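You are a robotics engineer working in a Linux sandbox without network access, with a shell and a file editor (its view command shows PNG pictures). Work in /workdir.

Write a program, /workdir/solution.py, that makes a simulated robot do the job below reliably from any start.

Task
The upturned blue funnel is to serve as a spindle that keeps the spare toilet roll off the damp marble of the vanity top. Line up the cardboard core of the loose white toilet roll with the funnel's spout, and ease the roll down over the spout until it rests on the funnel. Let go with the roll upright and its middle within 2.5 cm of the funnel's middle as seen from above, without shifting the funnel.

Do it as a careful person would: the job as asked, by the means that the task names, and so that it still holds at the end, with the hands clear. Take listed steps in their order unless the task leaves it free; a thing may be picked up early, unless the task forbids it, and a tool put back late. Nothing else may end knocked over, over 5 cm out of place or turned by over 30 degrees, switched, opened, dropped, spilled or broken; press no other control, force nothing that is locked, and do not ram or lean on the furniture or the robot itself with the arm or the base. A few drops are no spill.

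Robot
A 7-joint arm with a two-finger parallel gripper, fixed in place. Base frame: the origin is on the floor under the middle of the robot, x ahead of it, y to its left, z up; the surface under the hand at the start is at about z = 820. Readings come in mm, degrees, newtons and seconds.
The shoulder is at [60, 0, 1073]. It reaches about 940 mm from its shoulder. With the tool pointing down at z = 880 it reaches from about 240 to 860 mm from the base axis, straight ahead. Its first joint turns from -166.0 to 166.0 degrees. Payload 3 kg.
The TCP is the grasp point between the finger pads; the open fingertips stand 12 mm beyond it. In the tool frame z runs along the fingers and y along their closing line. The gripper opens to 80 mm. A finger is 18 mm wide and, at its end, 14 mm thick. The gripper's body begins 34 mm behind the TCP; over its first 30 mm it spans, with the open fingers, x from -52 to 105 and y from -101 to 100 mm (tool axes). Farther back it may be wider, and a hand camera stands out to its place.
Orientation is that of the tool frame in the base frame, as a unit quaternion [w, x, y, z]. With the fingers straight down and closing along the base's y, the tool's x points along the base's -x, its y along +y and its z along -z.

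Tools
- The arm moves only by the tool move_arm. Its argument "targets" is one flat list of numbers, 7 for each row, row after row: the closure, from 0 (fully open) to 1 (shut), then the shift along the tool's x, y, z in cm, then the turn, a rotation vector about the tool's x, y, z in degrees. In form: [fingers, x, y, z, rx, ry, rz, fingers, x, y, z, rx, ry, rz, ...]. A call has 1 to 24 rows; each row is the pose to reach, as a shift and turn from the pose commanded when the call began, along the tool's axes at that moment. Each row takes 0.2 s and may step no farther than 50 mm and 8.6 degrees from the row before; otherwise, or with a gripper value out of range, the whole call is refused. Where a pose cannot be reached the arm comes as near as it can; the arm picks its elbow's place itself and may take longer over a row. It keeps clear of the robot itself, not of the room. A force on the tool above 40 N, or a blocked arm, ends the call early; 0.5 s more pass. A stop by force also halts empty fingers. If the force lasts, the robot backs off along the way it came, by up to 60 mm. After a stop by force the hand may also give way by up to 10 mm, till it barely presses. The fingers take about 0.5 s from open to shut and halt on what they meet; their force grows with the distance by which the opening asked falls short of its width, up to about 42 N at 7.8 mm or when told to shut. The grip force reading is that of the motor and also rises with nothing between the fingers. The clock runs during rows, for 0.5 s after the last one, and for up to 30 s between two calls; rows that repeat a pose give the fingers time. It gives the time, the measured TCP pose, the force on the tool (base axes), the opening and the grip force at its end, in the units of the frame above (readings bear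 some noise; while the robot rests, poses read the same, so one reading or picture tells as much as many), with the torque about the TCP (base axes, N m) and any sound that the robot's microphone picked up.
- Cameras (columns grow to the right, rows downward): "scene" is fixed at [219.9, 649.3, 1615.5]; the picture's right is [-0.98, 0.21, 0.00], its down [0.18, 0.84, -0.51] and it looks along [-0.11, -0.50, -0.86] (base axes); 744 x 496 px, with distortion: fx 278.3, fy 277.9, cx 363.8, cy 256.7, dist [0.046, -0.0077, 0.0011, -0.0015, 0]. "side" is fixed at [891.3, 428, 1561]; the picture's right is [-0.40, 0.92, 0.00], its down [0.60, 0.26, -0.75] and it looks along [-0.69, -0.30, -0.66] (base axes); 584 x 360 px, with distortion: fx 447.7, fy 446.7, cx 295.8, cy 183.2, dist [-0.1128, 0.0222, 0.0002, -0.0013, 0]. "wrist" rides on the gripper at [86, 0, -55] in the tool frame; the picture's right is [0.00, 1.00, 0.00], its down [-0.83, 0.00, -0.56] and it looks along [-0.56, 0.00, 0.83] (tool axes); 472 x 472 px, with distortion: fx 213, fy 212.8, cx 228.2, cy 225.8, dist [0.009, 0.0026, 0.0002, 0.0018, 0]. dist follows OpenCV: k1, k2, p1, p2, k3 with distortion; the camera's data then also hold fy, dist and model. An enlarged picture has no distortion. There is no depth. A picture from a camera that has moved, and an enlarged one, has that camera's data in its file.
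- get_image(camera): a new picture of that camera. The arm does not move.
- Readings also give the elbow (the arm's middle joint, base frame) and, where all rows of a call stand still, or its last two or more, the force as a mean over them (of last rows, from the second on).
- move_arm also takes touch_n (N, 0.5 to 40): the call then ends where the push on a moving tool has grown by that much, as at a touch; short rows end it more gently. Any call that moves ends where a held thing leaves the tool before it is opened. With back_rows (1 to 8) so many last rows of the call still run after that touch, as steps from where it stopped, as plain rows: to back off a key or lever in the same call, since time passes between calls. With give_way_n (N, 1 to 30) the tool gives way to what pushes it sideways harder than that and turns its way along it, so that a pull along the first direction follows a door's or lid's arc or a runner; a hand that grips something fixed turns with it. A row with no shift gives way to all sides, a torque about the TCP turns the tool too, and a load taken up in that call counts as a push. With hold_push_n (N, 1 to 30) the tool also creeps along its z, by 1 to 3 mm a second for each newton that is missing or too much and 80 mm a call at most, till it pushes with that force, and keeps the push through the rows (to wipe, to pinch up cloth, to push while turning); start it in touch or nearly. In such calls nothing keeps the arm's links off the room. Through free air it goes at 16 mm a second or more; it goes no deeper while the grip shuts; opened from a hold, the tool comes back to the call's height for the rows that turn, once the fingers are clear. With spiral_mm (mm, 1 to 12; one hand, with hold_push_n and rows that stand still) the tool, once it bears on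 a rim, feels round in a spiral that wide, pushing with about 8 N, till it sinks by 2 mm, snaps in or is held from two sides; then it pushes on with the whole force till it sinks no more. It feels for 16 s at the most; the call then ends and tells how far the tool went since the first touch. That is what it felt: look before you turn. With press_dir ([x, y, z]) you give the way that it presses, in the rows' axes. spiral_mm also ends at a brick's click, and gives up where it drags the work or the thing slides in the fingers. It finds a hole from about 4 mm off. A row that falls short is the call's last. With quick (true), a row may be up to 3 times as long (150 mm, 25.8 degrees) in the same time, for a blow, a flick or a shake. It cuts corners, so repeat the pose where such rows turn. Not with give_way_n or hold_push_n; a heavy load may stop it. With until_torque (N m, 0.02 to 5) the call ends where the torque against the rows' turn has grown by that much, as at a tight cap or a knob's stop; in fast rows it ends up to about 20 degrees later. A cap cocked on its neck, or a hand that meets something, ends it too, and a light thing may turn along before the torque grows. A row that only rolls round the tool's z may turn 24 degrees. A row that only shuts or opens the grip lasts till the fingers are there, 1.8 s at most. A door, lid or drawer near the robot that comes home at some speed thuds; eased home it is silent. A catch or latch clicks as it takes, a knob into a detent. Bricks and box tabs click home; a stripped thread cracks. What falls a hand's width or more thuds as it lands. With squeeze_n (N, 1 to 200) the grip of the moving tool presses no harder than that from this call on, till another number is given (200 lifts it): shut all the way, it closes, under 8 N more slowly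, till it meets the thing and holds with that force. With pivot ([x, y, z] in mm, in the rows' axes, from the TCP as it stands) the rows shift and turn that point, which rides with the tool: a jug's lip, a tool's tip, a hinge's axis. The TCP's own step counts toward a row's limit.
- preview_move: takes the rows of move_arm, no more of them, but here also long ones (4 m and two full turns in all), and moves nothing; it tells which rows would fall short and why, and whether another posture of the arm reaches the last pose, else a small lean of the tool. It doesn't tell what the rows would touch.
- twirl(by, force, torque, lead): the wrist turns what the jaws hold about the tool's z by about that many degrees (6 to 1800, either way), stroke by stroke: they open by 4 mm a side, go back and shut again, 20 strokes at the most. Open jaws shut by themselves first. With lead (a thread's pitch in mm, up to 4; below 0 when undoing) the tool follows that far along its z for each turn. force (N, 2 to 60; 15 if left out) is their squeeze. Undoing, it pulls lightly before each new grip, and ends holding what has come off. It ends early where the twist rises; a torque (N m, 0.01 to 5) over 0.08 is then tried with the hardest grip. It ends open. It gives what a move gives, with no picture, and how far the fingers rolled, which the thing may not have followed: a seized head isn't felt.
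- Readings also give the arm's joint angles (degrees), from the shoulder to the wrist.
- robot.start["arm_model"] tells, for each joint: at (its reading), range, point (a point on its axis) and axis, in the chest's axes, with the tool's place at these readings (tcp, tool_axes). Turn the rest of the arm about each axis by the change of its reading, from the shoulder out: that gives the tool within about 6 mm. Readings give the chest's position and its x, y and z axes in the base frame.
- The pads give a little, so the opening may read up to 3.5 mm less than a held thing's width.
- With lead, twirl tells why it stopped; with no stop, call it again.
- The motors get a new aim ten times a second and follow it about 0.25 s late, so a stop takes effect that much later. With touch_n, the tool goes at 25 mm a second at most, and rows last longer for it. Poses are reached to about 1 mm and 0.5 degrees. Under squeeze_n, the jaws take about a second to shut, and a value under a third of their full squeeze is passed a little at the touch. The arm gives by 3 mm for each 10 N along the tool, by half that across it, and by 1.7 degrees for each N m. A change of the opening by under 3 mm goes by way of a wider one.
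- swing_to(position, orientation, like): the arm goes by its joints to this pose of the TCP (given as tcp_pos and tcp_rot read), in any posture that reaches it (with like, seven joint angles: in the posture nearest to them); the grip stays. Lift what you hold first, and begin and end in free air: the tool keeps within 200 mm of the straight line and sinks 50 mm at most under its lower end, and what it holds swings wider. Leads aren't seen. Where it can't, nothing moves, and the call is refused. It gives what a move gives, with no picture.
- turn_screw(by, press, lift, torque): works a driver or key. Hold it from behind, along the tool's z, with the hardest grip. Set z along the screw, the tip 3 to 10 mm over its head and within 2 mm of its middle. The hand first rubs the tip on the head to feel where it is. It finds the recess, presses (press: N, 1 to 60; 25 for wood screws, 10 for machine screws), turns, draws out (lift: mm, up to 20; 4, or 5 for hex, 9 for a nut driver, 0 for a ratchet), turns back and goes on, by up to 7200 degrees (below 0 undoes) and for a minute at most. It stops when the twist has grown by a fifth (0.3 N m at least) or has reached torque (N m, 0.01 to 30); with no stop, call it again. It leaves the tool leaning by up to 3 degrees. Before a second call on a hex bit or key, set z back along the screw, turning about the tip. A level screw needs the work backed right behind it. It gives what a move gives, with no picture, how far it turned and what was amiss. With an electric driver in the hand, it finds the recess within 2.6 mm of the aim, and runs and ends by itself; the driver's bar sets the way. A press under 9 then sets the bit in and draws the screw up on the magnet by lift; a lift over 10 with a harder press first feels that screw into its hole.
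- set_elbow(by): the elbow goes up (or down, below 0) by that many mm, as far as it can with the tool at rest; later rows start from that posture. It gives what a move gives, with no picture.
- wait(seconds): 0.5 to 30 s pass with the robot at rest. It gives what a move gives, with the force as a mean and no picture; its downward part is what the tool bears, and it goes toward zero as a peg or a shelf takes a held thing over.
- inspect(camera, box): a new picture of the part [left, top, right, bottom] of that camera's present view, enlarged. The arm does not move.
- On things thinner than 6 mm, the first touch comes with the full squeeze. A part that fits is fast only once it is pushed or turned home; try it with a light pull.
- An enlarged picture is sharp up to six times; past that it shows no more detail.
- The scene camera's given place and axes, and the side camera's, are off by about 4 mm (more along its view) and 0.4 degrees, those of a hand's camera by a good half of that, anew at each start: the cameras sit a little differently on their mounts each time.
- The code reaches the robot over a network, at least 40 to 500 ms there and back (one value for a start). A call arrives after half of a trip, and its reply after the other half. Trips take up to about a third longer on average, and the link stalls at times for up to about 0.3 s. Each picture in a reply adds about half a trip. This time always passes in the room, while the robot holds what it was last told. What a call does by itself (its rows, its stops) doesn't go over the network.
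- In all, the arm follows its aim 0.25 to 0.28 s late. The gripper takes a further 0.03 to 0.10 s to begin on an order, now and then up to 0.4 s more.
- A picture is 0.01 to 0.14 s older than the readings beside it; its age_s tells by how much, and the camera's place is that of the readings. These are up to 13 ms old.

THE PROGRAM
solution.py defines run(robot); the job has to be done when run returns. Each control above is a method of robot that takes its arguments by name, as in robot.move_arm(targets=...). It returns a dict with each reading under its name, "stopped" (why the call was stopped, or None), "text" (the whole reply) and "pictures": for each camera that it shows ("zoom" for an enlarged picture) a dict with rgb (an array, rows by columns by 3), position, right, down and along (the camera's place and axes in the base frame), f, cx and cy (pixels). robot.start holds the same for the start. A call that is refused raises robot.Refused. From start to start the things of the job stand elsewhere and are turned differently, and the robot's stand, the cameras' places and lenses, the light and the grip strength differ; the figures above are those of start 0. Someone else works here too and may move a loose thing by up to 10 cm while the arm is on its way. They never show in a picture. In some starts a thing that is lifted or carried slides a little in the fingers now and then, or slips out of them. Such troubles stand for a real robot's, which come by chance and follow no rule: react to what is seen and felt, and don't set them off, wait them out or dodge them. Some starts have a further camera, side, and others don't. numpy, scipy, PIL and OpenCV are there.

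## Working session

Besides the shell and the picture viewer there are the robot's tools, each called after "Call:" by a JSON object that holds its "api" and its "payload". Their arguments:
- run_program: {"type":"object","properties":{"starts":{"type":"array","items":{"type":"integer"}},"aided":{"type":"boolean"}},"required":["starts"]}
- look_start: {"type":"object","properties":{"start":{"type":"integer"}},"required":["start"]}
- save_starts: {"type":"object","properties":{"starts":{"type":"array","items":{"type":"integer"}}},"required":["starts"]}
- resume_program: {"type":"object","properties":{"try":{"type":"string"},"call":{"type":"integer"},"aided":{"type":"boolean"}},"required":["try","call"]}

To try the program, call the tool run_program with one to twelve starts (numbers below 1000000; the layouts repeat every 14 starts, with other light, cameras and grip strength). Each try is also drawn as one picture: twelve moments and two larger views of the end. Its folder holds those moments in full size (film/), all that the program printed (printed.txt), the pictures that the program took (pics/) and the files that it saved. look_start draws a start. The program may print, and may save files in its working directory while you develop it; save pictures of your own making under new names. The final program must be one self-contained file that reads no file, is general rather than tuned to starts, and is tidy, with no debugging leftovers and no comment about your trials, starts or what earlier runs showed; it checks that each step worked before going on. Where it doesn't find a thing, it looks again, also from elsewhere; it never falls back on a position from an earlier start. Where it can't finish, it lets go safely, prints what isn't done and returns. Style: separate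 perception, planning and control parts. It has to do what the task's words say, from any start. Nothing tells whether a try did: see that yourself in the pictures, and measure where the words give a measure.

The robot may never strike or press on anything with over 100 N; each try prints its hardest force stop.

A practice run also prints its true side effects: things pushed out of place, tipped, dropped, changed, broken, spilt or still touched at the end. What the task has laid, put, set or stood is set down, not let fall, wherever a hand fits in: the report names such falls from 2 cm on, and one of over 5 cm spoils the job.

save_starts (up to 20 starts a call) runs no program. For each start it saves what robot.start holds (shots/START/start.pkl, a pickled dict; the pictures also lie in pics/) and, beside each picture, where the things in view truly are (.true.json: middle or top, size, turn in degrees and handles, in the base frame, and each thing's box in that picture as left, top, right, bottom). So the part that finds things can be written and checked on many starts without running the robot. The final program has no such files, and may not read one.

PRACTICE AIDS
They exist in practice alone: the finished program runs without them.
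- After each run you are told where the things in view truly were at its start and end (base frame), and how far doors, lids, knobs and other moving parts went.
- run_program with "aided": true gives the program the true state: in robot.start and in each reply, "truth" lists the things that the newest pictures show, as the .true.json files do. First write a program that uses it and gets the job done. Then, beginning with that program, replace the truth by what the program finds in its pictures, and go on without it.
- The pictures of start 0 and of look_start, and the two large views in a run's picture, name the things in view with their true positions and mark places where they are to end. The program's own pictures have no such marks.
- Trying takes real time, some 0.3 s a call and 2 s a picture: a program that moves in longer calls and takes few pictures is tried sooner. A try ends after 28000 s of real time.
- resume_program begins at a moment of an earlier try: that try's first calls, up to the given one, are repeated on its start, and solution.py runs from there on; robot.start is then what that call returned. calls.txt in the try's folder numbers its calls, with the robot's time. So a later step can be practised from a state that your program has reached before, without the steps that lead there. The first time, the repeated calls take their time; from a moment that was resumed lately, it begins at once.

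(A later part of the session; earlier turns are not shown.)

Call:
{"api": "run_program", "payload": {"starts": [1,2,3,4,5,6,7,8,9,10,11,12], "aided": true}}

```text
start 1: the program ran to its end; ended at 37 s after 29 calls; force stops 0; side effects: none; picture: runs/008_start1/film.png
truly, at the start (base frame, mm): toilet roll middle [521.0, 511.0, 869.0], turned 162.0 degrees; funnel middle [484.0, 111.0, 882.0], turned -53.0 degrees
truly, at the end (base frame, mm): toilet roll middle [479.0, 119.0, 925.0], turned 129.0 degrees; funnel middle [483.0, 112.0, 882.0], turned -52.0 degrees; middle vanity drawer middle [467.0, 310.0, 733.0], slid to 0.0 (shut 0.0, open 300.0)
truly, parts that move: middle vanity drawer slides from 0 (shut) to 300 (open) mm: 0 at the start, 0 to 0 on the way, 0 at the end; right vanity drawer slides from 0 (shut) to 300 (open) mm: 0 at the start, 0 to 0 on the way, 0 at the end
12.0]
     funnel [484.0, 111.0, 882.0] -53.0 0 [820.0, 945.0]
go [ 484.8  499.3 1051. ] -> 19.9 [484.4, 498.4, 1051.2] [-0.001, 0.808, -0.589, 0.0] None [-0.9, -0.4, -1.0] [-0.02, 0.02, 0.01] 34.1 5.4
    inhand [-0.1, -37.4, 38.3] tilt 0 
     toilet roll [520.0, 510.0, 1013.0] 162.0 0 [964.0, 1062.0]
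     funnel [484.0, 111.0, 882.0] -53.0 0 [820.0, 945.0]
go [ 464.   313.5 1051. ] -> 23.0 [464.8, 311.9, 1051.4] [-0.002, -0.615, 0.789, -0.001] None [-0.2, -0.3, -1.6] [0.04, 0.05, 0.02] 34.1 5.5
    inhand [-0.4, -37.3, 38.4] tilt 0 
     toilet roll [501.0, 303.0, 1013.0] 130.0 0 [964.0, 1063.0]
     funnel [484.0, 111.0, 882.0] -53.0 0 [820.0, 945.0]
go [ 443.1  127.8 1051. ] -> 26.0 [442.3, 128.6, 1050.7] [-0.002, -0.615, 0.789, -0.001] None [0.6, 0.6, -1.8] [0.03, 0.07, 0.0] 34.1 5.1
    inhand [0.4, -37.0, 38.7] tilt 0 
     toilet roll [478.0, 119.0, 1012.0] 130.0 0 [963.0, 1062.0]
     funnel [484.0, 111.0, 882.0] -53.0 0 [820.0, 945.0]
go [ 443.1  127.8 1010. ] -> 28.3 [443.1, 127.6, 1009.7] [-0.002, -0.615, 0.789, -0.001] None [0.2, -0.3, -1.4] [-0.02, 0.04, 0.0] 34.1 5.0
    inhand [0.4, -37.2, 38.7] tilt 0 
     toilet roll [479.0, 118.0, 971.0] 130.0 0 [922.0, 1021.0]
     funnel [484.0, 111.0, 882.0] -53.0 0 [820.0, 945.0]
go [443.1 127.8 974. ] -> 30.3 [443.0, 128.1, 974.3] [-0.002, -0.615, 0.789, -0.001] None [0.3, -0.3, -0.7] [0.01, 0.02, 0.0] 34.1 4.4
    inhand [-0.1, -37.2, 38.3] tilt 0 
     toilet roll [479.0, 119.0, 936.0] 130.0 0 [886.0, 985.0]
     funnel [484.0, 111.0, 882.0] -53.0 0 [820.0, 945.0]
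go [443.1 127.8 954. ] -> 33.2 [443.4, 128.0, 965.7] [-0.002, -0.615, 0.789, -0.001] stopped in row 11: the force on the tool changed by as much as was asked; the commanded pose now lies on the row's line, as far along as the tool got [-0.5, 0.0, -0.1] [-0.02, 0.0, -0.03] 33.8 5.0
    inhand [-0.4, -37.7, 38.7] tilt 0 
     toilet roll [480.0, 119.0, 927.0] 130.0 0 [878.0, 977.0]
     funnel [483.0, 112.0, 882.0] -52.0 0 [820.0, 945.0]
go [443.4 128.  965.7] -> 34.8 [443.4, 127.9, 965.7] [0.003, -0.615, 0.789, 0.001] None [0.5, -0.2, 0.7] [-0.03, 0.01, 0.02] 51.8 0.1
     toilet roll [479.0, 119.0, 925.0] 129.0 2 [873.0, 977.0]
     funnel [483.0, 112.0, 882.0] -52.0 0 [820.0, 945.0]
go [ 443.4  128.  1025.7] -> 36.7 [443.6, 126.6, 1025.1] [0.003, -0.615, 0.789, 0.001] None [0.7, -0.8, 0.4] [0.01, 0.0, -0.01] 51.8 0.0
     toilet roll [479.0, 119.0, 925.0] 129.0 2 [873.0, 977.0]
     funnel [483.0, 112.0, 882.0] -52.0 0 [820.0, 945.0]

start 2: the program ran to its end; ended at 38 s after 29 calls; force stops 0; side effects: none; picture: runs/008_start2/film.png
truly, at the start (base frame, mm): toilet roll middle [476.0, 580.0, 869.0], turned 5.0 degrees; funnel middle [552.0, 82.0, 882.0], turned -161.0 degrees
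truly, at the end (base frame, mm): toilet roll middle [564.0, 84.0, 925.0], turned -38.0 degrees; funnel middle [552.0, 82.0, 882.0], turned -161.0 degrees
truly, parts that move: left vanity drawer slides from 0 (shut) to 220 (open) mm: 0 at the start, 0 to 0 on the way, 0 at the end; middle vanity drawer slides from 0 (shut) to 300 (open) mm: 0 at the start, 0 to 0 on the way, 0 at the end
.0] 6.0 0 [914.0, 1012.0]
     funnel [552.0, 82.0, 882.0] -161.0 0 [820.0, 945.0]
go [ 441.4  564.3 1051. ] -> 19.4 [440.7, 565.3, 1051.3] [0.0, 0.841, -0.541, 0.001] None [0.3, 0.7, -1.2] [-0.03, 0.02, -0.02] 32.4 5.6
    inhand [0.4, -36.4, 37.3] tilt 0 
     toilet roll [474.0, 580.0, 1014.0] 6.0 0 [965.0, 1063.0]
     funnel [552.0, 82.0, 882.0] -161.0 0 [820.0, 945.0]
go [ 484.5  331.1 1051. ] -> 23.1 [482.2, 330.0, 1050.9] [-0.002, -0.572, 0.82, 0.001] None [0.3, -0.1, -0.9] [-0.02, 0.03, -0.03] 32.4 6.1
    inhand [0.1, -37.3, 37.8] tilt 0 
     toilet roll [517.0, 317.0, 1013.0] -39.0 0 [964.0, 1063.0]
     funnel [552.0, 82.0, 882.0] -161.0 0 [820.0, 945.0]
go [ 527.7   97.8 1051. ] -> 26.9 [526.3, 96.7, 1050.9] [0.002, -0.57, 0.822, -0.001] None [-0.3, -0.3, -0.6] [-0.02, 0.04, 0.01] 31.8 8.2
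    inhand [0.2, -35.9, 41.0] tilt 0 
     toilet roll [560.0, 84.0, 1010.0] -36.0 0 [961.0, 1059.0]
     funnel [552.0, 82.0, 882.0] -161.0 0 [820.0, 945.0]
go [ 530.    96.9 1010. ] -> 29.3 [528.9, 96.9, 1009.0] [0.002, -0.57, 0.822, -0.001] None [0.0, 0.1, -0.7] [-0.01, 0.06, -0.01] 31.8 8.9
    inhand [0.2, -36.3, 41.1] tilt 0 
     toilet roll [563.0, 84.0, 968.0] -36.0 0 [919.0, 1017.0]
     funnel [552.0, 82.0, 882.0] -161.0 0 [820.0, 945.0]
go [530.   96.9 974. ] -> 31.5 [530.6, 96.9, 973.4] [0.002, -0.57, 0.822, -0.001] None [-0.4, 0.1, -1.6] [-0.01, 0.06, -0.02] 31.8 7.9
    inhand [0.1, -36.6, 40.5] tilt 0 
     toilet roll [565.0, 84.0, 933.0] -36.0 0 [884.0, 982.0]
     funnel [552.0, 82.0, 882.0] -161.0 0 [820.0, 945.0]
go [530.   96.9 954. ] -> 33.7 [530.5, 97.0, 969.0] [0.002, -0.57, 0.822, -0.001] stopped in row 6: the force on the tool changed by as much as was asked; the commanded pose now lies on the row's line, as far along as the tool got [0.3, -1.0, -1.0] [-0.05, 0.01, -0.02] 31.4 8.3
    inhand [0.2, -36.7, 41.1] tilt 0 
     toilet roll [565.0, 84.0, 928.0] -36.0 0 [879.0, 977.0]
     funnel [552.0, 82.0, 882.0] -161.0 0 [820.0, 945.0]
go [530.5  97.  969. ] -> 35.5 [530.0, 97.1, 969.1] [-0.002, -0.574, 0.819, 0.002] None [-0.5, 0.4, 0.6] [0.0, 0.0, -0.01] 51.4 0.0
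     toilet roll [564.0, 84.0, 925.0] -38.0 3 [872.0, 978.0]
     funnel [552.0, 82.0, 882.0] -161.0 0 [820.0, 945.0]
go [ 530.5   97.  1029. ] -> 37.5 [529.8, 96.9, 1029.0] [-0.002, -0.574, 0.819, 0.002] None [-0.3, -0.7, 0.8] [0.03, 0.02, 0.01] 51.4 0.0
     toilet roll [564.0, 84.0, 925.0] -38.0 3 [872.0, 978.0]
     funnel [552.0, 82.0, 882.0] -161.0 0 [820.0, 945.0]

start 3: the program ran to its end; ended at 34 s after 31 calls; force stops 0; side effects: none; picture: runs/008_start3/film.png
truly, at the start (base frame, mm): toilet roll middle [467.0, 569.0, 869.0], turned -2.0 degrees; funnel middle [478.0, 406.0, 882.0], turned 168.0 degrees
truly, at the end (base frame, mm): toilet roll middle [490.0, 404.0, 925.0], turned -12.0 degrees; funnel middle [477.0, 405.0, 882.0], turned 168.0 degrees; middle vanity drawer middle [467.0, 310.0, 733.0], slid to 0.0 (shut 0.0, open 300.0); soap box middle [520.0, 746.0, 837.0], turned -90.0 degrees
truly, parts that move: left vanity drawer slides from 0 (shut) to 220 (open) mm: 0 at the start, 0 to 0 on the way, 0 at the end; middle vanity drawer slides from 0 (shut) to 300 (open) mm: 0 at the start, 0 to 0 on the way, 0 at the end
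[914.0, 1013.0]
     funnel [478.0, 406.0, 882.0] 168.0 0 [820.0, 945.0]
go [ 372.4  481.3 1051. ] -> 19.6 [372.2, 481.1, 1051.2] [0.0, 0.841, -0.541, 0.0] None [-0.3, -0.2, -0.4] [-0.02, 0.07, 0.0] 33.5 5.0
    inhand [0.9, -37.8, 37.2] tilt 0 
     toilet roll [407.0, 496.0, 1014.0] -1.0 0 [965.0, 1063.0]
     funnel [478.0, 406.0, 882.0] 168.0 0 [820.0, 945.0]
go [ 412.6  438.4 1051. ] -> 21.3 [412.4, 438.8, 1051.2] [0.001, 0.785, -0.619, -0.001] None [0.4, 0.7, -1.2] [0.01, 0.03, -0.03] 33.5 5.9
    inhand [0.6, -37.6, 37.1] tilt 0 
     toilet roll [449.0, 447.0, 1014.0] -12.0 0 [965.0, 1063.0]
     funnel [478.0, 406.0, 882.0] 168.0 0 [820.0, 945.0]
go [ 452.8  395.6 1051. ] -> 23.0 [452.1, 394.8, 1050.9] [0.001, 0.785, -0.619, -0.001] None [-0.3, -0.6, -0.9] [0.0, 0.06, 0.01] 33.5 5.2
    inhand [0.6, -37.9, 36.8] tilt 0 
     toilet roll [489.0, 403.0, 1014.0] -12.0 0 [965.0, 1063.0]
     funnel [478.0, 406.0, 882.0] 168.0 0 [820.0, 945.0]
go [ 453.4  395.8 1010. ] -> 25.4 [453.1, 395.2, 1009.5] [0.001, 0.785, -0.619, -0.001] None [-0.9, -0.3, -0.8] [-0.02, 0.03, 0.01] 33.5 5.5
    inhand [1.0, -37.8, 37.4] tilt 0 
     toilet roll [490.0, 403.0, 972.0] -12.0 0 [923.0, 1022.0]
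     funnel [478.0, 406.0, 882.0] 168.0 0 [820.0, 945.0]
go [453.4 395.8 974. ] -> 27.5 [453.7, 395.9, 973.9] [0.001, 0.785, -0.619, -0.001] None [0.1, -0.1, -0.9] [0.01, 0.06, 0.02] 33.5 5.5
    inhand [0.6, -37.3, 36.8] tilt 0 
     toilet roll [490.0, 404.0, 937.0] -12.0 0 [888.0, 986.0]
     funnel [478.0, 406.0, 882.0] 168.0 0 [820.0, 945.0]
go [453.4 395.8 954. ] -> 30.6 [453.1, 395.8, 964.0] [0.001, 0.785, -0.619, -0.001] stopped in row 12: the force on the tool changed by as much as was asked; the commanded pose now lies on the row's line, as far along as the tool got [0.2, -0.1, 0.1] [-0.01, 0.03, 0.0] 33.5 5.5
    inhand [0.6, -37.9, 36.9] tilt 0 
     toilet roll [490.0, 404.0, 927.0] -12.0 0 [878.0, 976.0]
     funnel [477.0, 405.0, 882.0] 168.0 0 [820.0, 945.0]
go [453.1 395.8 964. ] -> 32.3 [453.1, 395.8, 964.0] [0.001, 0.785, -0.619, -0.001] None [-1.2, -0.3, 0.2] [0.04, 0.04, 0.02] 52.7 0.0
     toilet roll [490.0, 404.0, 925.0] -12.0 3 [873.0, 978.0]
     funnel [477.0, 405.0, 882.0] 168.0 0 [820.0, 945.0]
go [ 453.1  395.8 1024. ] -> 34.2 [452.6, 396.2, 1024.3] [0.0, 0.785, -0.619, -0.001] None [-0.2, -0.1, -0.2] [0.0, 0.03, -0.01] 52.7 0.0
     toilet roll [490.0, 404.0, 925.0] -12.0 3 [873.0, 978.0]
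     funnel [477.0, 405.0, 882.0] 168.0 0 [820.0, 945.0]

start 4: the program ran to its end; ended at 49 s after 31 calls; force stops 0; side effects: none; picture: runs/008_start4/film.png
truly, at the start (base frame, mm): toilet roll middle [538.0, 437.0, 869.0], turned -175.0 degrees; funnel middle [620.0, 179.0, 882.0], turned -179.0 degrees
truly, at the end (base frame, mm): toilet roll middle [632.0, 179.0, 926.0], turned 165.0 degrees; funnel middle [619.0, 179.0, 882.0], turned -179.0 degrees; middle vanity drawer middle [517.0, 310.0, 733.0], slid to 0.0 (shut 0.0, open 300.0)
truly, parts that move: middle vanity drawer slides from 0 (shut) to 300 (open) mm: 0 at the start, 0 to 0 on the way, 0 at the end
 [915.0, 1013.0]
     funnel [620.0, 179.0, 882.0] -179.0 0 [820.0, 945.0]
go [ 561.9  464.8 1051. ] -> 25.6 [561.6, 463.7, 1049.8] [0.001, 0.78, -0.625, -0.001] None [0.5, 0.3, -0.6] [0.0, 0.03, 0.0] 33.5 5.8
    inhand [-0.2, -37.4, 36.7] tilt 0 
     toilet roll [598.0, 472.0, 1013.0] -169.0 0 [964.0, 1062.0]
     funnel [620.0, 179.0, 882.0] -179.0 0 [820.0, 945.0]
go [ 578.4  325.9 1051. ] -> 29.0 [577.4, 325.0, 1050.9] [0.0, -0.626, 0.78, 0.0] None [-0.4, 0.8, -1.2] [-0.02, 0.04, 0.01] 33.5 6.4
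    inhand [-0.1, -37.5, 36.9] tilt 0 
     toilet roll [614.0, 317.0, 1014.0] 166.0 0 [965.0, 1063.0]
     funnel [620.0, 179.0, 882.0] -179.0 0 [820.0, 945.0]
go [ 594.9  187.  1051. ] -> 32.5 [593.9, 187.2, 1049.7] [0.0, -0.627, 0.779, -0.001] None [0.0, -0.6, -0.8] [0.03, 0.02, 0.0] 33.5 6.6
    inhand [-0.9, -37.7, 36.8] tilt 0 
     toilet roll [631.0, 180.0, 1013.0] 166.0 0 [964.0, 1062.0]
     funnel [620.0, 179.0, 882.0] -179.0 0 [820.0, 945.0]
go [ 595.5  186.9 1010. ] -> 35.6 [595.1, 186.4, 1009.7] [0.0, -0.626, 0.78, -0.001] None [0.0, 0.1, -1.7] [0.04, 0.06, -0.01] 33.5 6.0
    inhand [-0.8, -37.6, 36.8] tilt 0 
     toilet roll [632.0, 179.0, 973.0] 166.0 0 [924.0, 1022.0]
     funnel [620.0, 179.0, 882.0] -179.0 0 [820.0, 945.0]
go [595.5 186.9 974. ] -> 38.6 [595.3, 186.1, 973.2] [-0.001, -0.626, 0.78, -0.001] None [-0.5, 0.7, -1.3] [0.0, 0.04, -0.02] 33.5 6.3
    inhand [-0.1, -37.6, 36.2] tilt 0 
     toilet roll [632.0, 178.0, 937.0] 165.0 0 [887.0, 986.0]
     funnel [620.0, 179.0, 882.0] -179.0 0 [820.0, 945.0]
go [595.5 186.9 954. ] -> 42.4 [595.1, 187.2, 965.3] [0.0, -0.626, 0.78, -0.001] stopped in row 11: the force on the tool changed by as much as was asked; the commanded pose now lies on the row's line, as far along as the tool got [-0.2, 0.2, -1.5] [-0.01, 0.03, 0.05] 33.3 7.2
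    inhand [-0.0, -37.7, 36.4] tilt 0 
     toilet roll [632.0, 179.0, 929.0] 166.0 0 [880.0, 978.0]
     funnel [619.0, 179.0, 882.0] -179.0 0 [820.0, 945.0]
go [595.1 187.2 965.3] -> 45.0 [595.2, 187.2, 965.4] [-0.001, -0.626, 0.78, -0.001] None [0.2, 0.6, -0.3] [0.0, -0.02, 0.03] 52.1 0.0
     toilet roll [632.0, 179.0, 926.0] 165.0 3 [874.0, 978.0]
     funnel [619.0, 179.0, 882.0] -179.0 0 [820.0, 945.0]
go [ 595.1  187.2 1025.3] -> 47.9 [595.1, 185.7, 1024.7] [0.0, -0.626, 0.78, 0.0] None [-0.3, -0.1, -0.3] [0.01, -0.02, 0.01] 52.1 0.1
     toilet roll [632.0, 179.0, 926.0] 165.0 3 [874.0, 978.0]
     funnel [619.0, 179.0, 882.0] -179.0 0 [820.0, 945.0]

start 5: the program ran to its end; ended at 41 s after 31 calls; force stops 0; side effects: none; picture: runs/008_start5/film.png
truly, at the start (base frame, mm): toilet roll middle [544.0, 599.0, 869.0], turned -88.0 degrees; funnel middle [615.0, 344.0, 882.0], turned -153.0 degrees
truly, at the end (base frame, mm): toilet roll middle [626.0, 348.0, 926.0], turned -109.0 degrees; funnel middle [614.0, 344.0, 882.0], turned -152.0 degrees; middle vanity drawer middle [517.0, 360.0, 733.0], slid to 0.0 (shut 0.0, open 300.0)
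truly, parts that move: middle vanity drawer slides from 0 (shut) to 300 (open) mm: 0 at the start, 0 to 0 on the way, 0 at the end; left vanity drawer slides from 0 (shut) to 220 (open) mm: 0 at the start, 0 to 0 on the way, 0 at the end
.0, 344.0, 882.0] -153.0 0 [820.0, 945.0]
go [ 572.5  540.3 1051. ] -> 22.6 [571.8, 540.5, 1050.7] [0.001, 0.824, -0.566, 0.001] None [-0.5, -0.7, -1.1] [-0.04, 0.04, -0.03] 33.4 5.3
    inhand [0.9, -37.4, 34.7] tilt 0 
     toilet roll [607.0, 553.0, 1016.0] -90.0 0 [966.0, 1065.0]
     funnel [615.0, 344.0, 882.0] -153.0 0 [820.0, 945.0]
go [ 580.2  443.9 1051. ] -> 25.1 [580.7, 443.2, 1052.1] [0.001, 0.718, -0.696, -0.001] None [0.6, 0.3, -1.4] [-0.02, -0.01, -0.01] 33.4 4.8
    inhand [0.4, -37.4, 35.0] tilt 0 
     toilet roll [618.0, 444.0, 1017.0] -109.0 0 [968.0, 1066.0]
     funnel [615.0, 344.0, 882.0] -153.0 0 [820.0, 945.0]
go [ 587.9  347.5 1051. ] -> 27.6 [587.8, 348.8, 1049.8] [0.001, 0.718, -0.696, -0.001] None [-0.8, 1.2, -0.7] [0.04, 0.01, -0.02] 33.4 5.2
    inhand [-0.0, -37.3, 35.7] tilt 0 
     toilet roll [625.0, 350.0, 1014.0] -109.0 0 [965.0, 1064.0]
     funnel [615.0, 344.0, 882.0] -153.0 0 [820.0, 945.0]
go [ 588.7  347.5 1010. ] -> 30.2 [587.7, 347.3, 1010.4] [0.001, 0.718, -0.696, -0.001] None [0.6, -0.2, -0.5] [0.01, 0.04, 0.0] 33.4 5.7
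    inhand [0.5, -37.4, 35.3] tilt 0 
     toilet roll [625.0, 348.0, 975.0] -109.0 0 [926.0, 1024.0]
     funnel [615.0, 344.0, 882.0] -153.0 0 [820.0, 945.0]
go [588.7 347.5 974. ] -> 32.7 [588.6, 347.7, 975.6] [0.001, 0.718, -0.696, -0.001] None [-0.2, 0.1, -2.0] [-0.02, 0.04, 0.01] 33.4 5.3
    inhand [0.9, -37.5, 35.5] tilt 0 
     toilet roll [626.0, 348.0, 940.0] -109.0 0 [891.0, 990.0]
     funnel [615.0, 344.0, 882.0] -153.0 0 [820.0, 945.0]
go [588.7 347.5 954. ] -> 36.4 [588.6, 347.4, 963.3] [-0.001, 0.718, -0.696, -0.001] stopped in row 13: the force on the tool changed by as much as was asked; the commanded pose now lies on the row's line, as far along as the tool got [0.5, 0.2, -0.8] [0.06, 0.03, 0.01] 33.4 5.6
    inhand [0.7, -37.4, 35.3] tilt 0 
     toilet roll [626.0, 348.0, 928.0] -109.0 0 [879.0, 977.0]
     funnel [614.0, 344.0, 882.0] -152.0 0 [820.0, 945.0]
go [588.6 347.4 963.3] -> 38.4 [588.6, 347.4, 963.3] [-0.001, 0.718, -0.696, -0.001] None [0.0, 0.5, -0.3] [0.0, -0.02, -0.01] 52.0 0.0
     toilet roll [626.0, 348.0, 926.0] -109.0 2 [874.0, 978.0]
     funnel [614.0, 344.0, 882.0] -152.0 0 [820.0, 945.0]
go [ 588.6  347.4 1023.3] -> 40.7 [589.1, 346.7, 1023.1] [-0.001, 0.718, -0.696, -0.001] None [-0.1, -0.3, -0.8] [0.04, -0.01, -0.01] 52.0 0.1
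     toilet roll [626.0, 348.0, 926.0] -109.0 2 [874.0, 978.0]
     funnel [614.0, 344.0, 882.0] -152.0 0 [820.0, 945.0]

start 6: the program ran to its end; ended at 42 s after 29 calls; force stops 0; side effects: none; picture: runs/008_start6/film.png
truly, at the start (base frame, mm): toilet roll middle [385.0, 487.0, 869.0], turned 110.0 degrees; funnel middle [495.0, 217.0, 882.0], turned 89.0 degrees
truly, at the end (base frame, mm): toilet roll middle [497.0, 207.0, 926.0], turned 76.0 degrees; funnel middle [495.0, 217.0, 882.0], turned 89.0 degrees; middle vanity drawer middle [417.0, 260.0, 733.0], slid to 0.0 (shut 0.0, open 300.0)
truly, parts that move: middle vanity drawer slides from 0 (shut) to 300 (open) mm: 0 at the start, 0 to 0 on the way, 0 at the end; left vanity drawer slides from 0 (shut) to 220 (open) mm: 0 at the start, 0 to 0 on the way, 0 at the end
 964.0] 110.0 0 [915.0, 1013.0]
     funnel [495.0, 217.0, 882.0] 89.0 0 [820.0, 945.0]
go [ 350.9  470.2 1051. ] -> 22.3 [351.5, 471.1, 1050.9] [0.002, 0.849, -0.529, 0.0] None [0.5, -0.3, -0.6] [0.02, 0.03, -0.01] 33.4 6.8
    inhand [-0.5, -37.6, 36.8] tilt 0 
     toilet roll [385.0, 488.0, 1014.0] 110.0 0 [964.0, 1063.0]
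     funnel [495.0, 217.0, 882.0] 89.0 0 [820.0, 945.0]
go [ 404.9  340.  1051. ] -> 25.5 [405.0, 340.1, 1051.8] [0.001, -0.679, 0.734, -0.001] None [-0.1, 0.1, -1.0] [0.0, 0.04, 0.01] 33.4 6.5
    inhand [-0.8, -36.9, 36.9] tilt 0 
     toilet roll [442.0, 338.0, 1015.0] 80.0 0 [965.0, 1064.0]
     funnel [495.0, 217.0, 882.0] 89.0 0 [820.0, 945.0]
go [ 458.9  209.9 1051. ] -> 28.8 [457.8, 208.5, 1051.5] [0.001, -0.679, 0.734, -0.001] None [-0.2, 0.9, -2.4] [0.01, 0.02, 0.0] 33.1 6.3
    inhand [-0.4, -37.2, 41.6] tilt 0 
     toilet roll [495.0, 206.0, 1010.0] 76.0 0 [961.0, 1059.0]
     funnel [495.0, 217.0, 882.0] 89.0 0 [820.0, 945.0]
go [ 460.   209.8 1010. ] -> 31.6 [459.7, 210.0, 1009.9] [0.001, -0.679, 0.734, -0.001] None [-0.1, 0.4, -0.4] [0.03, 0.03, -0.01] 33.1 6.2
    inhand [0.1, -37.3, 41.0] tilt 0 
     toilet roll [497.0, 207.0, 969.0] 76.0 0 [920.0, 1018.0]
     funnel [495.0, 217.0, 882.0] 89.0 0 [820.0, 945.0]
go [460.  209.8 974. ] -> 34.2 [460.3, 209.4, 973.3] [0.001, -0.679, 0.734, -0.001] None [-0.2, 0.1, -1.1] [0.01, 0.04, 0.0] 33.1 6.4
    inhand [-0.5, -36.7, 41.4] tilt 0 
     toilet roll [497.0, 207.0, 932.0] 76.0 0 [883.0, 981.0]
     funnel [495.0, 217.0, 882.0] 89.0 0 [820.0, 945.0]
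go [460.  209.8 954. ] -> 36.7 [460.3, 209.4, 969.7] [0.0, -0.679, 0.734, -0.001] stopped in row 6: the force on the tool changed by as much as was asked; the commanded pose now lies on the row's line, as far along as the tool got [0.5, 0.2, 0.8] [0.0, 0.02, 0.01] 33.1 5.9
    inhand [-0.5, -36.7, 41.8] tilt 0 
     toilet roll [497.0, 207.0, 928.0] 76.0 0 [879.0, 977.0]
     funnel [495.0, 217.0, 882.0] 89.0 0 [820.0, 945.0]
go [460.3 209.4 969.7] -> 38.9 [460.3, 209.4, 969.7] [0.0, -0.679, 0.734, -0.001] None [-0.4, -0.5, 0.3] [-0.03, -0.02, 0.0] 51.8 0.1
     toilet roll [497.0, 207.0, 926.0] 76.0 2 [875.0, 977.0]
     funnel [495.0, 217.0, 882.0] 89.0 0 [820.0, 945.0]
go [ 460.3  209.4 1029.7] -> 41.3 [460.5, 209.1, 1028.6] [0.001, -0.679, 0.734, -0.001] None [-0.5, -0.3, -0.2] [0.0, -0.01, 0.04] 51.8 0.1
     toilet roll [497.0, 207.0, 926.0] 76.0 2 [875.0, 977.0]
     funnel [495.0, 217.0, 882.0] 89.0 0 [820.0, 945.0]

start 7: the program ran to its end; ended at 39 s after 29 calls; force stops 0; side effects: none; picture: runs/008_start7/film.png
truly, at the start (base frame, mm): toilet roll middle [592.0, 307.0, 869.0], turned 38.0 degrees; funnel middle [521.0, 120.0, 882.0], turned 146.0 degrees; soap box middle [520.0, 564.0, 837.0], turned -90.0 degrees
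truly, at the end (base frame, mm): toilet roll middle [531.0, 114.0, 926.0], turned 21.0 degrees; funnel middle [520.0, 119.0, 882.0], turned 146.0 degrees; middle vanity drawer middle [467.0, 260.0, 733.0], slid to 0.0 (shut 0.0, open 300.0)
truly, parts that move: middle vanity drawer slides from 0 (shut) to 300 (open) mm: 0 at the start, 0 to 0 on the way, 0 at the end; left vanity drawer slides from 0 (shut) to 220 (open) mm: 0 at the start, 0 to 0 on the way, 0 at the end
roll [591.0, 306.0, 964.0] 37.0 0 [915.0, 1013.0]
     funnel [521.0, 120.0, 882.0] 146.0 0 [820.0, 945.0]
go [ 554.  307. 1051.] -> 20.4 [554.5, 306.5, 1050.9] [0.001, 0.707, -0.707, 0.0] None [-0.3, -0.3, -1.2] [-0.01, 0.03, -0.01] 33.9 5.3
    inhand [0.4, -37.6, 36.8] tilt 0 
     toilet roll [592.0, 306.0, 1014.0] 37.0 0 [965.0, 1063.0]
     funnel [521.0, 120.0, 882.0] 146.0 0 [820.0, 945.0]
go [ 524.4  215.8 1051. ] -> 23.0 [523.9, 215.2, 1051.4] [0.001, -0.601, 0.8, 0.0] None [0.1, 0.5, -1.3] [-0.01, 0.07, -0.01] 33.9 5.6
    inhand [-0.2, -37.5, 37.4] tilt 0 
     toilet roll [560.0, 205.0, 1014.0] 21.0 0 [965.0, 1063.0]
     funnel [521.0, 120.0, 882.0] 146.0 0 [820.0, 945.0]
go [ 494.7  124.5 1051. ] -> 25.5 [494.8, 124.3, 1050.9] [0.001, -0.601, 0.8, 0.0] None [-0.3, -0.2, -0.8] [-0.01, 0.05, -0.02] 33.9 5.3
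    inhand [-0.1, -37.6, 36.9] tilt 0 
     toilet roll [531.0, 114.0, 1014.0] 21.0 0 [965.0, 1063.0]
     funnel [521.0, 120.0, 882.0] 146.0 0 [820.0, 945.0]
go [ 494.9  124.5 1010. ] -> 28.3 [495.2, 124.8, 1009.9] [0.001, -0.601, 0.8, 0.0] None [-0.2, -0.1, -1.7] [0.0, 0.01, 0.03] 33.9 5.7
    inhand [0.5, -37.3, 36.9] tilt 0 
     toilet roll [531.0, 114.0, 973.0] 21.0 0 [923.0, 1022.0]
     funnel [521.0, 120.0, 882.0] 146.0 0 [820.0, 945.0]
go [494.9 124.5 974. ] -> 30.8 [495.0, 123.5, 973.5] [0.001, -0.601, 0.8, 0.0] None [-0.4, 0.6, -1.2] [0.01, 0.05, 0.02] 33.9 5.6
    inhand [0.1, -37.5, 37.5] tilt 0 
     toilet roll [531.0, 113.0, 936.0] 21.0 0 [887.0, 986.0]
     funnel [521.0, 120.0, 882.0] 146.0 0 [820.0, 945.0]
go [494.9 124.5 954. ] -> 34.3 [495.2, 124.3, 964.9] [0.001, -0.601, 0.8, 0.0] stopped in row 12: the force on the tool changed by as much as was asked; the commanded pose now lies on the row's line, as far along as the tool got [-0.4, -0.1, -0.4] [0.06, 0.02, -0.01] 33.5 4.8
    inhand [-0.0, -37.2, 36.9] tilt 0 
     toilet roll [531.0, 114.0, 928.0] 21.0 0 [879.0, 977.0]
     funnel [520.0, 119.0, 882.0] 146.0 0 [820.0, 945.0]
go [495.2 124.3 964.9] -> 36.5 [494.3, 124.2, 964.9] [0.001, -0.601, 0.8, 0.0] None [0.7, -0.4, 0.6] [0.01, -0.01, 0.01] 51.5 0.0
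     toilet roll [531.0, 114.0, 926.0] 21.0 2 [874.0, 977.0]
     funnel [520.0, 119.0, 882.0] 146.0 0 [820.0, 945.0]
go [ 495.2  124.3 1024.9] -> 39.0 [495.5, 124.0, 1024.9] [0.001, -0.601, 0.8, 0.0] None [-0.6, 0.1, 0.8] [0.01, 0.04, 0.0] 51.5 0.1
     toilet roll [531.0, 114.0, 926.0] 21.0 2 [874.0, 977.0]
     funnel [520.0, 119.0, 882.0] 146.0 0 [820.0, 945.0]

start 8: the program ran to its end; ended at 25 s after 19 calls; force stops 0; side effects: toilet roll was dropped, not set down; picture: runs/008_start8/film.png
truly, at the start (base frame, mm): toilet roll middle [579.0, 511.0, 869.0], turned 84.0 degrees; funnel middle [600.0, 128.0, 882.0], turned 98.0 degrees
truly, at the end (base frame, mm): toilet roll middle [534.0, 483.0, 869.0], turned 88.0 degrees; funnel middle [600.0, 128.0, 882.0], turned 98.0 degrees; middle vanity drawer middle [517.0, 310.0, 733.0], slid to 0.0 (shut 0.0, open 300.0)
truly, parts that move: middle vanity drawer slides from 0 (shut) to 300 (open) mm: 0 at the start, 0 to 0 on the way, 0 at the end; left vanity drawer slides from 0 (shut) to 220 (open) mm: 0 at the start, 0 to 0 on the way, 0 at the end
2 501.5 960. ] -> 5.2 [542.9, 499.6, 960.9] [0.0, 0.791, -0.611, 0.0] None [1.0, -0.1, 0.0] [-0.03, 0.0, 0.02] 56.1 0.0
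     toilet roll [579.0, 511.0, 869.0] 84.0 0 [820.0, 918.0]
     funnel [600.0, 128.0, 882.0] 98.0 0 [820.0, 945.0]
go [542.2 501.5 906. ] -> 8.1 [541.9, 500.4, 906.7] [0.0, 0.791, -0.612, 0.0] None [0.1, -0.1, -0.2] [-0.02, 0.0, -0.01] 56.1 0.1
go [542.2 501.5 906. ] -> 11.2 [541.9, 500.3, 906.9] [0.0, 0.791, -0.612, -0.001] None [0.8, -0.3, 0.5] [0.03, -0.01, 0.01] 33.6 6.6
    inhand [-0.3, -37.4, 37.9] tilt 0 
     toilet roll [578.0, 510.0, 869.0] 83.0 0 [820.0, 918.0]
     funnel [600.0, 128.0, 882.0] 98.0 0 [820.0, 945.0]
go [542.2 501.5 921. ] -> 12.6 [541.6, 501.1, 921.3] [0.002, 0.791, -0.611, -0.001] None [0.4, 1.4, -1.3] [-0.02, 0.09, 0.01] 33.4 8.1
    inhand [-0.7, -36.9, 38.1] tilt 0 
     toilet roll [577.0, 511.0, 883.0] 83.0 0 [834.0, 933.0]
     funnel [600.0, 128.0, 882.0] 98.0 0 [820.0, 945.0]
go [542.2 501.5 951. ] -> 14.1 [542.0, 502.5, 951.1] [0.002, 0.791, -0.611, -0.001] None [-0.8, 0.9, -1.1] [0.01, 0.03, 0.04] 33.0 7.2
    inhand [-0.1, -37.4, 37.9] tilt 0 
     toilet roll [578.0, 512.0, 913.0] 83.0 0 [863.0, 962.0]
     funnel [600.0, 128.0, 882.0] 98.0 0 [820.0, 945.0]
go [ 542.2  501.5 1001. ] -> 16.1 [542.0, 502.2, 1001.1] [0.002, 0.791, -0.611, -0.001] None [0.7, -0.7, -1.5] [-0.01, 0.03, -0.01] 33.0 7.3
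    inhand [-0.4, -37.5, 37.9] tilt 0 
     toilet roll [578.0, 512.0, 963.0] 83.0 0 [914.0, 1013.0]
     funnel [600.0, 128.0, 882.0] 98.0 0 [820.0, 945.0]
go [ 542.2  501.5 1051. ] -> 18.3 [541.2, 502.2, 1052.3] [0.0, 0.791, -0.612, 0.001] stopped in row 6: the held thing left the tool; the commanded pose is now the measured one [0.4, 0.3, 0.7] [0.02, 0.01, 0.0] 13.0 0.1
    inhand [16.5, 12.0, 183.3] tilt 0 
     toilet roll [534.0, 483.0, 869.0] 88.0 0 [820.0, 918.0]
     funnel [600.0, 128.0, 882.0] 98.0 0 [820.0, 945.0]
go [ 554.1  315.6 1051. ] -> 21.4 [553.2, 317.0, 1050.3] [0.002, -0.591, 0.806, 0.0] None [-0.1, -0.2, -0.6] [0.0, 0.02, -0.01] 0.3 16.7
    inhand [-152.0, 68.7, 181.6] tilt 0 
     toilet roll [534.0, 483.0, 869.0] 88.0 0 [820.0, 918.0]
     funnel [600.0, 128.0, 882.0] 98.0 0 [820.0, 945.0]
go [ 567.1  129.  1051. ] -> 24.6 [565.3, 129.9, 1050.1] [0.002, -0.591, 0.806, 0.0] None [0.7, 0.1, 0.3] [-0.03, -0.01, 0.0] 0.3 16.0
    inhand [-326.8, 136.5, 181.8] tilt 0 
     toilet roll [534.0, 483.0, 869.0] 88.0 0 [820.0, 918.0]
     funnel [600.0, 128.0, 882.0] 98.0 0 [820.0, 945.0]

start 9: the program ran to its end; ended at 43 s after 29 calls; force stops 0; side effects: none; picture: runs/008_start9/film.png
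truly, at the start (base frame, mm): toilet roll middle [504.0, 339.0, 869.0], turned 143.0 degrees; funnel middle [470.0, -22.0, 882.0], turned -136.0 degrees
truly, at the end (base frame, mm): toilet roll middle [478.0, -16.0, 925.0], turned 103.0 degrees; funnel middle [469.0, -22.0, 882.0], turned -136.0 degrees
truly, parts that move: middle vanity drawer slides from 0 (shut) to 300 (open) mm: 0 at the start, 0 to 0 on the way, 0 at the end
2.0 0 [915.0, 1013.0]
     funnel [470.0, -22.0, 882.0] -136.0 0 [820.0, 945.0]
go [ 466.3  334.1 1051. ] -> 21.3 [465.6, 334.2, 1050.7] [0.0, 0.751, -0.661, 0.001] None [0.2, 0.4, -1.1] [-0.02, 0.06, -0.01] 32.1 6.9
    inhand [-0.2, -36.7, 37.7] tilt 0 
     toilet roll [502.0, 339.0, 1013.0] 142.0 0 [964.0, 1062.0]
     funnel [470.0, -22.0, 882.0] -136.0 0 [820.0, 945.0]
go [ 456.5  169.1 1051. ] -> 24.8 [455.8, 168.3, 1052.0] [0.0, -0.485, 0.875, -0.002] None [-0.2, 0.9, -1.2] [0.01, 0.03, -0.02] 32.3 6.6
    inhand [-0.2, -36.6, 37.1] tilt 0 
     toilet roll [487.0, 149.0, 1015.0] 103.0 0 [966.0, 1064.0]
     funnel [470.0, -22.0, 882.0] -136.0 0 [820.0, 945.0]
go [ 446.7    4.1 1051. ] -> 28.4 [445.3, 5.0, 1050.1] [0.0, -0.485, 0.875, -0.002] None [-0.3, -0.4, -1.1] [0.01, 0.0, 0.02] 32.3 6.6
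    inhand [-0.2, -36.0, 37.2] tilt 0 
     toilet roll [476.0, -14.0, 1013.0] 103.0 0 [964.0, 1062.0]
     funnel [470.0, -22.0, 882.0] -136.0 0 [820.0, 945.0]
go [ 448.3    3.  1010. ] -> 31.3 [447.2, 3.3, 1009.5] [0.0, -0.485, 0.875, -0.002] None [-0.2, 1.3, -1.5] [0.0, 0.0, -0.01] 31.6 6.9
    inhand [-0.0, -36.2, 37.6] tilt 0 
     toilet roll [478.0, -16.0, 972.0] 103.0 0 [923.0, 1021.0]
     funnel [470.0, -22.0, 882.0] -136.0 0 [820.0, 945.0]
go [448.3   3.  974. ] -> 34.0 [447.3, 3.0, 973.9] [0.0, -0.485, 0.875, -0.002] None [0.4, 0.3, -1.3] [0.05, 0.02, -0.03] 31.6 6.7
    inhand [-0.8, -36.8, 37.0] tilt 0 
     toilet roll [479.0, -16.0, 937.0] 103.0 0 [887.0, 986.0]
     funnel [470.0, -22.0, 882.0] -136.0 0 [820.0, 945.0]
go [448.3   3.  954. ] -> 37.7 [447.8, 3.1, 965.1] [0.001, -0.486, 0.874, -0.001] stopped in row 12: the force on the tool changed by as much as was asked; the commanded pose now lies on the row's line, as far along as the tool got [-1.1, 0.0, -0.2] [0.04, 0.01, -0.01] 31.6 6.4
    inhand [0.6, -37.0, 37.2] tilt 0 
     toilet roll [479.0, -17.0, 928.0] 103.0 0 [878.0, 977.0]
     funnel [469.0, -22.0, 882.0] -136.0 0 [820.0, 945.0]
go [447.8   3.1 965.1] -> 40.0 [447.8, 3.0, 965.1] [0.0, -0.482, 0.876, -0.001] None [-0.3, 0.5, 0.3] [0.01, -0.02, 0.01] 51.9 0.1
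     toilet roll [478.0, -16.0, 925.0] 103.0 2 [874.0, 977.0]
     funnel [469.0, -22.0, 882.0] -136.0 0 [820.0, 945.0]
go [ 447.8    3.1 1025.1] -> 42.5 [448.3, 1.6, 1024.0] [0.0, -0.481, 0.877, -0.001] None [0.2, -0.6, 0.3] [-0.01, 0.03, 0.01] 51.9 0.0
     toilet roll [478.0, -16.0, 925.0] 103.0 2 [874.0, 977.0]
     funnel [469.0, -22.0, 882.0] -136.0 0 [820.0, 945.0]

start 10: the program ran to its end; ended at 36 s after 29 calls; force stops 0; side effects: none; picture: runs/008_start10/film.png
truly, at the start (base frame, mm): toilet roll middle [443.0, 413.0, 869.0], turned -128.0 degrees; funnel middle [506.0, 154.0, 882.0], turned 121.0 degrees
truly, at the end (base frame, mm): toilet roll middle [513.0, 143.0, 926.0], turned -158.0 degrees; funnel middle [505.0, 154.0, 882.0], turned 121.0 degrees; middle vanity drawer middle [467.0, 360.0, 733.0], slid to 0.0 (shut 0.0, open 300.0); right vanity drawer middle [466.0, -179.0, 732.0], slid to 0.0 (shut 0.0, open 300.0)
truly, parts that move: middle vanity drawer slides from 0 (shut) to 300 (open) mm: 0 at the start, 0 to 0 on the way, 0 at the end; left vanity drawer slides from 0 (shut) to 220 (open) mm: 0 at the start, 0 to 0 on the way, 0 at the end; right vanity drawer slides from 0 (shut) to 300 (open) mm: 0 at the start, 0 to 0 on the way, 0 at the end
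.0, 1013.0]
     funnel [506.0, 154.0, 882.0] 121.0 0 [820.0, 945.0]
go [ 406.7  401.8 1051. ] -> 18.7 [407.2, 401.6, 1051.0] [0.0, 0.804, -0.595, 0.001] None [0.1, 1.3, -1.8] [0.01, 0.05, -0.02] 33.7 6.6
    inhand [0.5, -37.2, 38.0] tilt 0 
     toilet roll [443.0, 412.0, 1013.0] -129.0 0 [964.0, 1063.0]
     funnel [506.0, 154.0, 882.0] 121.0 0 [820.0, 945.0]
go [ 441.3  277.4 1051. ] -> 21.4 [442.4, 277.4, 1050.7] [-0.002, -0.629, 0.778, 0.0] None [-0.2, 0.3, -2.1] [-0.03, 0.01, 0.02] 33.7 6.2
    inhand [0.4, -37.6, 37.6] tilt 0 
     toilet roll [479.0, 269.0, 1013.0] -158.0 0 [964.0, 1062.0]
     funnel [506.0, 154.0, 882.0] 121.0 0 [820.0, 945.0]
go [ 476.  153. 1051.] -> 24.1 [476.4, 153.3, 1049.9] [-0.002, -0.629, 0.777, 0.0] None [0.2, -0.2, -1.3] [-0.02, 0.04, -0.03] 33.7 5.9
    inhand [0.4, -37.6, 37.8] tilt 0 
     toilet roll [513.0, 145.0, 1012.0] -158.0 0 [963.0, 1062.0]
     funnel [506.0, 154.0, 882.0] 121.0 0 [820.0, 945.0]
go [ 476.4  152.9 1010. ] -> 26.7 [476.5, 152.7, 1010.4] [-0.002, -0.629, 0.777, 0.0] None [0.7, -0.3, -1.5] [0.01, 0.04, -0.01] 33.7 6.0
    inhand [0.8, -37.6, 37.3] tilt 0 
     toilet roll [513.0, 144.0, 973.0] -158.0 0 [924.0, 1022.0]
     funnel [506.0, 154.0, 882.0] 121.0 0 [820.0, 945.0]
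go [476.4 152.9 974. ] -> 29.0 [477.0, 153.0, 973.9] [-0.002, -0.629, 0.777, 0.0] None [-0.4, 0.6, -0.6] [0.02, 0.03, -0.03] 33.7 6.1
    inhand [1.0, -38.2, 37.8] tilt 0 
     toilet roll [514.0, 144.0, 936.0] -158.0 0 [887.0, 986.0]
     funnel [506.0, 154.0, 882.0] 121.0 0 [820.0, 945.0]
go [476.4 152.9 954. ] -> 32.0 [476.7, 153.0, 965.9] [-0.001, -0.629, 0.777, -0.001] stopped in row 10: the force on the tool changed by as much as was asked; the commanded pose now lies on the row's line, as far along as the tool got [0.2, 0.1, 0.9] [-0.03, 0.0, -0.01] 33.4 5.5
    inhand [1.1, -37.4, 37.9] tilt 0 
     toilet roll [513.0, 144.0, 928.0] -158.0 0 [879.0, 978.0]
     funnel [505.0, 154.0, 882.0] 121.0 0 [820.0, 945.0]
go [476.7 153.  965.9] -> 33.9 [476.7, 153.0, 965.9] [-0.001, -0.629, 0.777, -0.001] None [-0.4, -0.1, -0.2] [-0.05, 0.01, -0.03] 52.1 0.0
     toilet roll [513.0, 143.0, 926.0] -158.0 4 [872.0, 979.0]
     funnel [505.0, 154.0, 882.0] 121.0 0 [820.0, 945.0]
go [ 476.7  153.  1025.9] -> 36.2 [476.9, 153.1, 1025.9] [0.001, -0.629, 0.777, 0.003] None [0.5, 0.2, 0.0] [0.0, -0.01, 0.0] 52.1 0.1
     toilet roll [513.0, 143.0, 926.0] -158.0 4 [872.0, 979.0]
     funnel [505.0, 154.0, 882.0] 121.0 0 [820.0, 945.0]

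start 11: the program ran to its end; ended at 45 s after 31 calls; force stops 0; side effects: none; picture: runs/008_start11/film.png
truly, at the start (base frame, mm): toilet roll middle [514.0, 570.0, 869.0], turned 168.0 degrees; funnel middle [605.0, 100.0, 882.0], turned 103.0 degrees
truly, at the end (base frame, mm): toilet roll middle [611.0, 92.0, 925.0], turned 129.0 degrees; funnel middle [604.0, 100.0, 882.0], turned 103.0 degrees; middle vanity drawer middle [517.0, 260.0, 733.0], slid to 0.0 (shut 0.0, open 300.0)
truly, parts that move: left vanity drawer slides from 0 (shut) to 220 (open) mm: 0 at the start, 0 to 0 on the way, 0 at the end; middle vanity drawer slides from 0 (shut) to 300 (open) mm: 0 at the start, 0 to 0 on the way, 0 at the end
l [480.0, 614.0, 964.0] 168.0 0 [915.0, 1014.0]
     funnel [605.0, 100.0, 882.0] 103.0 0 [820.0, 945.0]
go [ 444.6  600.1 1051. ] -> 22.9 [443.9, 601.3, 1050.8] [0.0, 0.826, -0.564, 0.0] None [-0.1, 0.0, -1.2] [-0.02, 0.04, 0.02] 33.6 5.5
    inhand [0.0, -37.7, 36.8] tilt 0 
     toilet roll [479.0, 615.0, 1014.0] 168.0 0 [964.0, 1063.0]
     funnel [605.0, 100.0, 882.0] 103.0 0 [820.0, 945.0]
go [ 509.1  351.5 1051. ] -> 27.1 [509.9, 352.8, 1051.7] [0.0, -0.571, 0.821, 0.001] None [0.6, 0.3, -0.4] [0.03, 0.07, 0.02] 33.6 6.2
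    inhand [-0.2, -37.4, 36.6] tilt 0 
     toilet roll [545.0, 340.0, 1015.0] 126.0 0 [965.0, 1064.0]
     funnel [605.0, 100.0, 882.0] 103.0 0 [820.0, 945.0]
go [ 573.6  102.9 1051. ] -> 31.3 [572.7, 102.6, 1052.5] [0.0, -0.57, 0.822, 0.001] None [0.0, -0.1, -0.7] [0.04, 0.05, 0.01] 33.6 5.8
    inhand [-0.5, -37.5, 37.4] tilt 0 
     toilet roll [608.0, 90.0, 1015.0] 126.0 0 [966.0, 1065.0]
     funnel [605.0, 100.0, 882.0] 103.0 0 [820.0, 945.0]
go [ 574.1  102.8 1010. ] -> 34.2 [574.6, 102.7, 1010.0] [0.0, -0.571, 0.821, 0.001] None [0.3, -0.2, -1.2] [0.04, 0.04, 0.04] 33.6 6.3
    inhand [-0.4, -37.7, 36.9] tilt 0 
     toilet roll [610.0, 90.0, 973.0] 126.0 0 [924.0, 1022.0]
     funnel [605.0, 100.0, 882.0] 103.0 0 [820.0, 945.0]
go [574.1 102.8 974. ] -> 36.8 [573.9, 102.2, 974.3] [0.0, -0.571, 0.821, 0.001] None [0.7, -0.8, -1.3] [0.02, 0.05, 0.04] 33.6 6.5
    inhand [0.2, -37.6, 37.2] tilt 0 
     toilet roll [609.0, 89.0, 937.0] 126.0 0 [888.0, 987.0]
     funnel [605.0, 100.0, 882.0] 103.0 0 [820.0, 945.0]
go [574.1 102.8 954. ] -> 40.1 [574.6, 103.1, 965.2] [0.0, -0.571, 0.821, 0.0] stopped in row 11: the force on the tool changed by as much as was asked; the commanded pose now lies on the row's line, as far along as the tool got [-0.5, 0.5, -0.7] [-0.08, 0.07, 0.0] 33.5 6.1
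    inhand [-0.0, -37.7, 37.2] tilt 0 
     toilet roll [610.0, 90.0, 928.0] 126.0 0 [879.0, 978.0]
     funnel [604.0, 100.0, 882.0] 103.0 0 [820.0, 945.0]
go [574.6 103.1 965.2] -> 42.3 [574.5, 102.8, 966.4] [0.0, -0.567, 0.824, 0.0] None [0.6, -0.7, 0.0] [0.0, 0.02, 0.0] 51.8 0.0
     toilet roll [611.0, 92.0, 925.0] 129.0 4 [871.0, 980.0]
     funnel [604.0, 100.0, 882.0] 103.0 0 [820.0, 945.0]
go [ 574.6  103.1 1025.2] -> 44.9 [573.0, 103.5, 1026.1] [0.0, -0.567, 0.824, 0.0] None [-0.3, -0.3, 0.4] [-0.02, 0.02, 0.01] 51.8 0.0
     toilet roll [611.0, 92.0, 925.0] 129.0 4 [871.0, 980.0]
     funnel [604.0, 100.0, 882.0] 103.0 0 [820.0, 945.0]

start 12: the program ran to its end; ended at 40 s after 29 calls; force stops 0; side effects: none; picture: runs/008_start12/film.png
truly, at the start (base frame, mm): toilet roll middle [430.0, 482.0, 869.0], turned 177.0 degrees; funnel middle [507.0, 671.0, 882.0], turned -22.0 degrees; middle vanity drawer middle [467.0, 360.0, 733.0], slid to 0.0 (shut 0.0, open 300.0)
truly, at the end (base frame, mm): toilet roll middle [501.0, 675.0, 926.0], turned -179.0 degrees; funnel middle [507.0, 671.0, 882.0], turned -22.0 degrees; soap box middle [520.0, 857.0, 837.0], turned -90.0 degrees; left vanity drawer middle [468.0, 810.0, 733.0], slid to 0.0 (shut 0.0, open 220.0); middle vanity drawer middle [467.0, 360.0, 733.0], slid to 0.0 (shut 0.0, open 300.0)
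truly, parts that move: middle vanity drawer slides from 0 (shut) to 300 (open) mm: 0 at the start, 0 to 0 on the way, 0 at the end; left vanity drawer slides from 0 (shut) to 220 (open) mm: 0 at the start, 0 to 0 on the way, 0 at the end
013.0]
     funnel [507.0, 671.0, 882.0] -22.0 0 [820.0, 945.0]
go [ 394.9  467.5 1051. ] -> 20.6 [394.4, 467.2, 1051.0] [0.001, 0.832, -0.555, 0.0] None [0.1, 0.0, -1.6] [-0.03, 0.03, -0.02] 33.1 6.1
    inhand [0.9, -38.2, 36.9] tilt 0 
     toilet roll [430.0, 481.0, 1014.0] 176.0 0 [965.0, 1063.0]
     funnel [507.0, 671.0, 882.0] -22.0 0 [820.0, 945.0]
go [ 430.3  562.9 1051. ] -> 23.3 [429.9, 562.8, 1051.3] [-0.001, 0.852, -0.524, -0.001] None [-0.1, -0.2, -0.5] [0.02, 0.07, -0.01] 33.1 7.0
    inhand [1.0, -37.7, 37.3] tilt 0 
     toilet roll [464.0, 579.0, 1014.0] -179.0 0 [965.0, 1063.0]
     funnel [507.0, 671.0, 882.0] -22.0 0 [820.0, 945.0]
go [ 465.7  658.4 1051. ] -> 26.1 [465.3, 658.3, 1050.7] [-0.001, 0.852, -0.524, -0.001] None [0.0, -0.2, -0.7] [-0.03, 0.08, -0.02] 33.1 6.7
    inhand [0.4, -37.6, 36.7] tilt 0 
     toilet roll [499.0, 675.0, 1014.0] -179.0 0 [964.0, 1063.0]
     funnel [507.0, 671.0, 882.0] -22.0 0 [820.0, 945.0]
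go [ 466.6  658.9 1010. ] -> 28.9 [466.5, 658.5, 1010.1] [-0.001, 0.852, -0.524, -0.001] None [-0.5, -0.3, -0.9] [-0.05, 0.04, 0.03] 33.1 7.0
    inhand [0.9, -38.2, 37.1] tilt 0 
     toilet roll [501.0, 675.0, 973.0] -179.0 0 [924.0, 1022.0]
     funnel [507.0, 671.0, 882.0] -22.0 0 [820.0, 945.0]
go [466.6 658.9 974. ] -> 31.5 [466.5, 658.9, 973.6] [0.001, 0.852, -0.524, 0.0] None [0.0, 0.2, -0.2] [-0.03, 0.05, 0.01] 33.1 6.5
    inhand [0.7, -37.2, 37.5] tilt 0 
     toilet roll [500.0, 675.0, 936.0] -179.0 0 [887.0, 986.0]
     funnel [507.0, 671.0, 882.0] -22.0 0 [820.0, 945.0]
go [466.6 658.9 954. ] -> 34.9 [466.6, 659.4, 965.2] [-0.001, 0.852, -0.524, 0.0] stopped in row 12: the force on the tool changed by as much as was asked; the commanded pose now lies on the row's line, as far along as the tool got [0.0, 0.0, 0.4] [0.02, -0.02, 0.0] 32.9 6.4
    inhand [0.7, -38.1, 37.3] tilt 0 
     toilet roll [501.0, 676.0, 928.0] -179.0 0 [879.0, 977.0]
     funnel [507.0, 671.0, 882.0] -22.0 0 [820.0, 945.0]
go [466.6 659.4 965.2] -> 37.0 [466.6, 659.4, 965.2] [-0.001, 0.854, -0.52, 0.0] None [-0.1, -0.4, 0.1] [0.01, -0.01, 0.03] 52.2 0.1
     toilet roll [501.0, 675.0, 926.0] -179.0 3 [874.0, 978.0]
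     funnel [507.0, 671.0, 882.0] -22.0 0 [820.0, 945.0]
go [ 466.6  659.4 1025.2] -> 39.3 [466.6, 659.1, 1025.2] [-0.001, 0.854, -0.52, 0.0] None [0.4, -0.5, -0.2] [-0.01, 0.03, -0.03] 52.2 0.1
     toilet roll [501.0, 675.0, 926.0] -179.0 3 [874.0, 978.0]
     funnel [507.0, 671.0, 882.0] -22.0 0 [820.0, 945.0]
```

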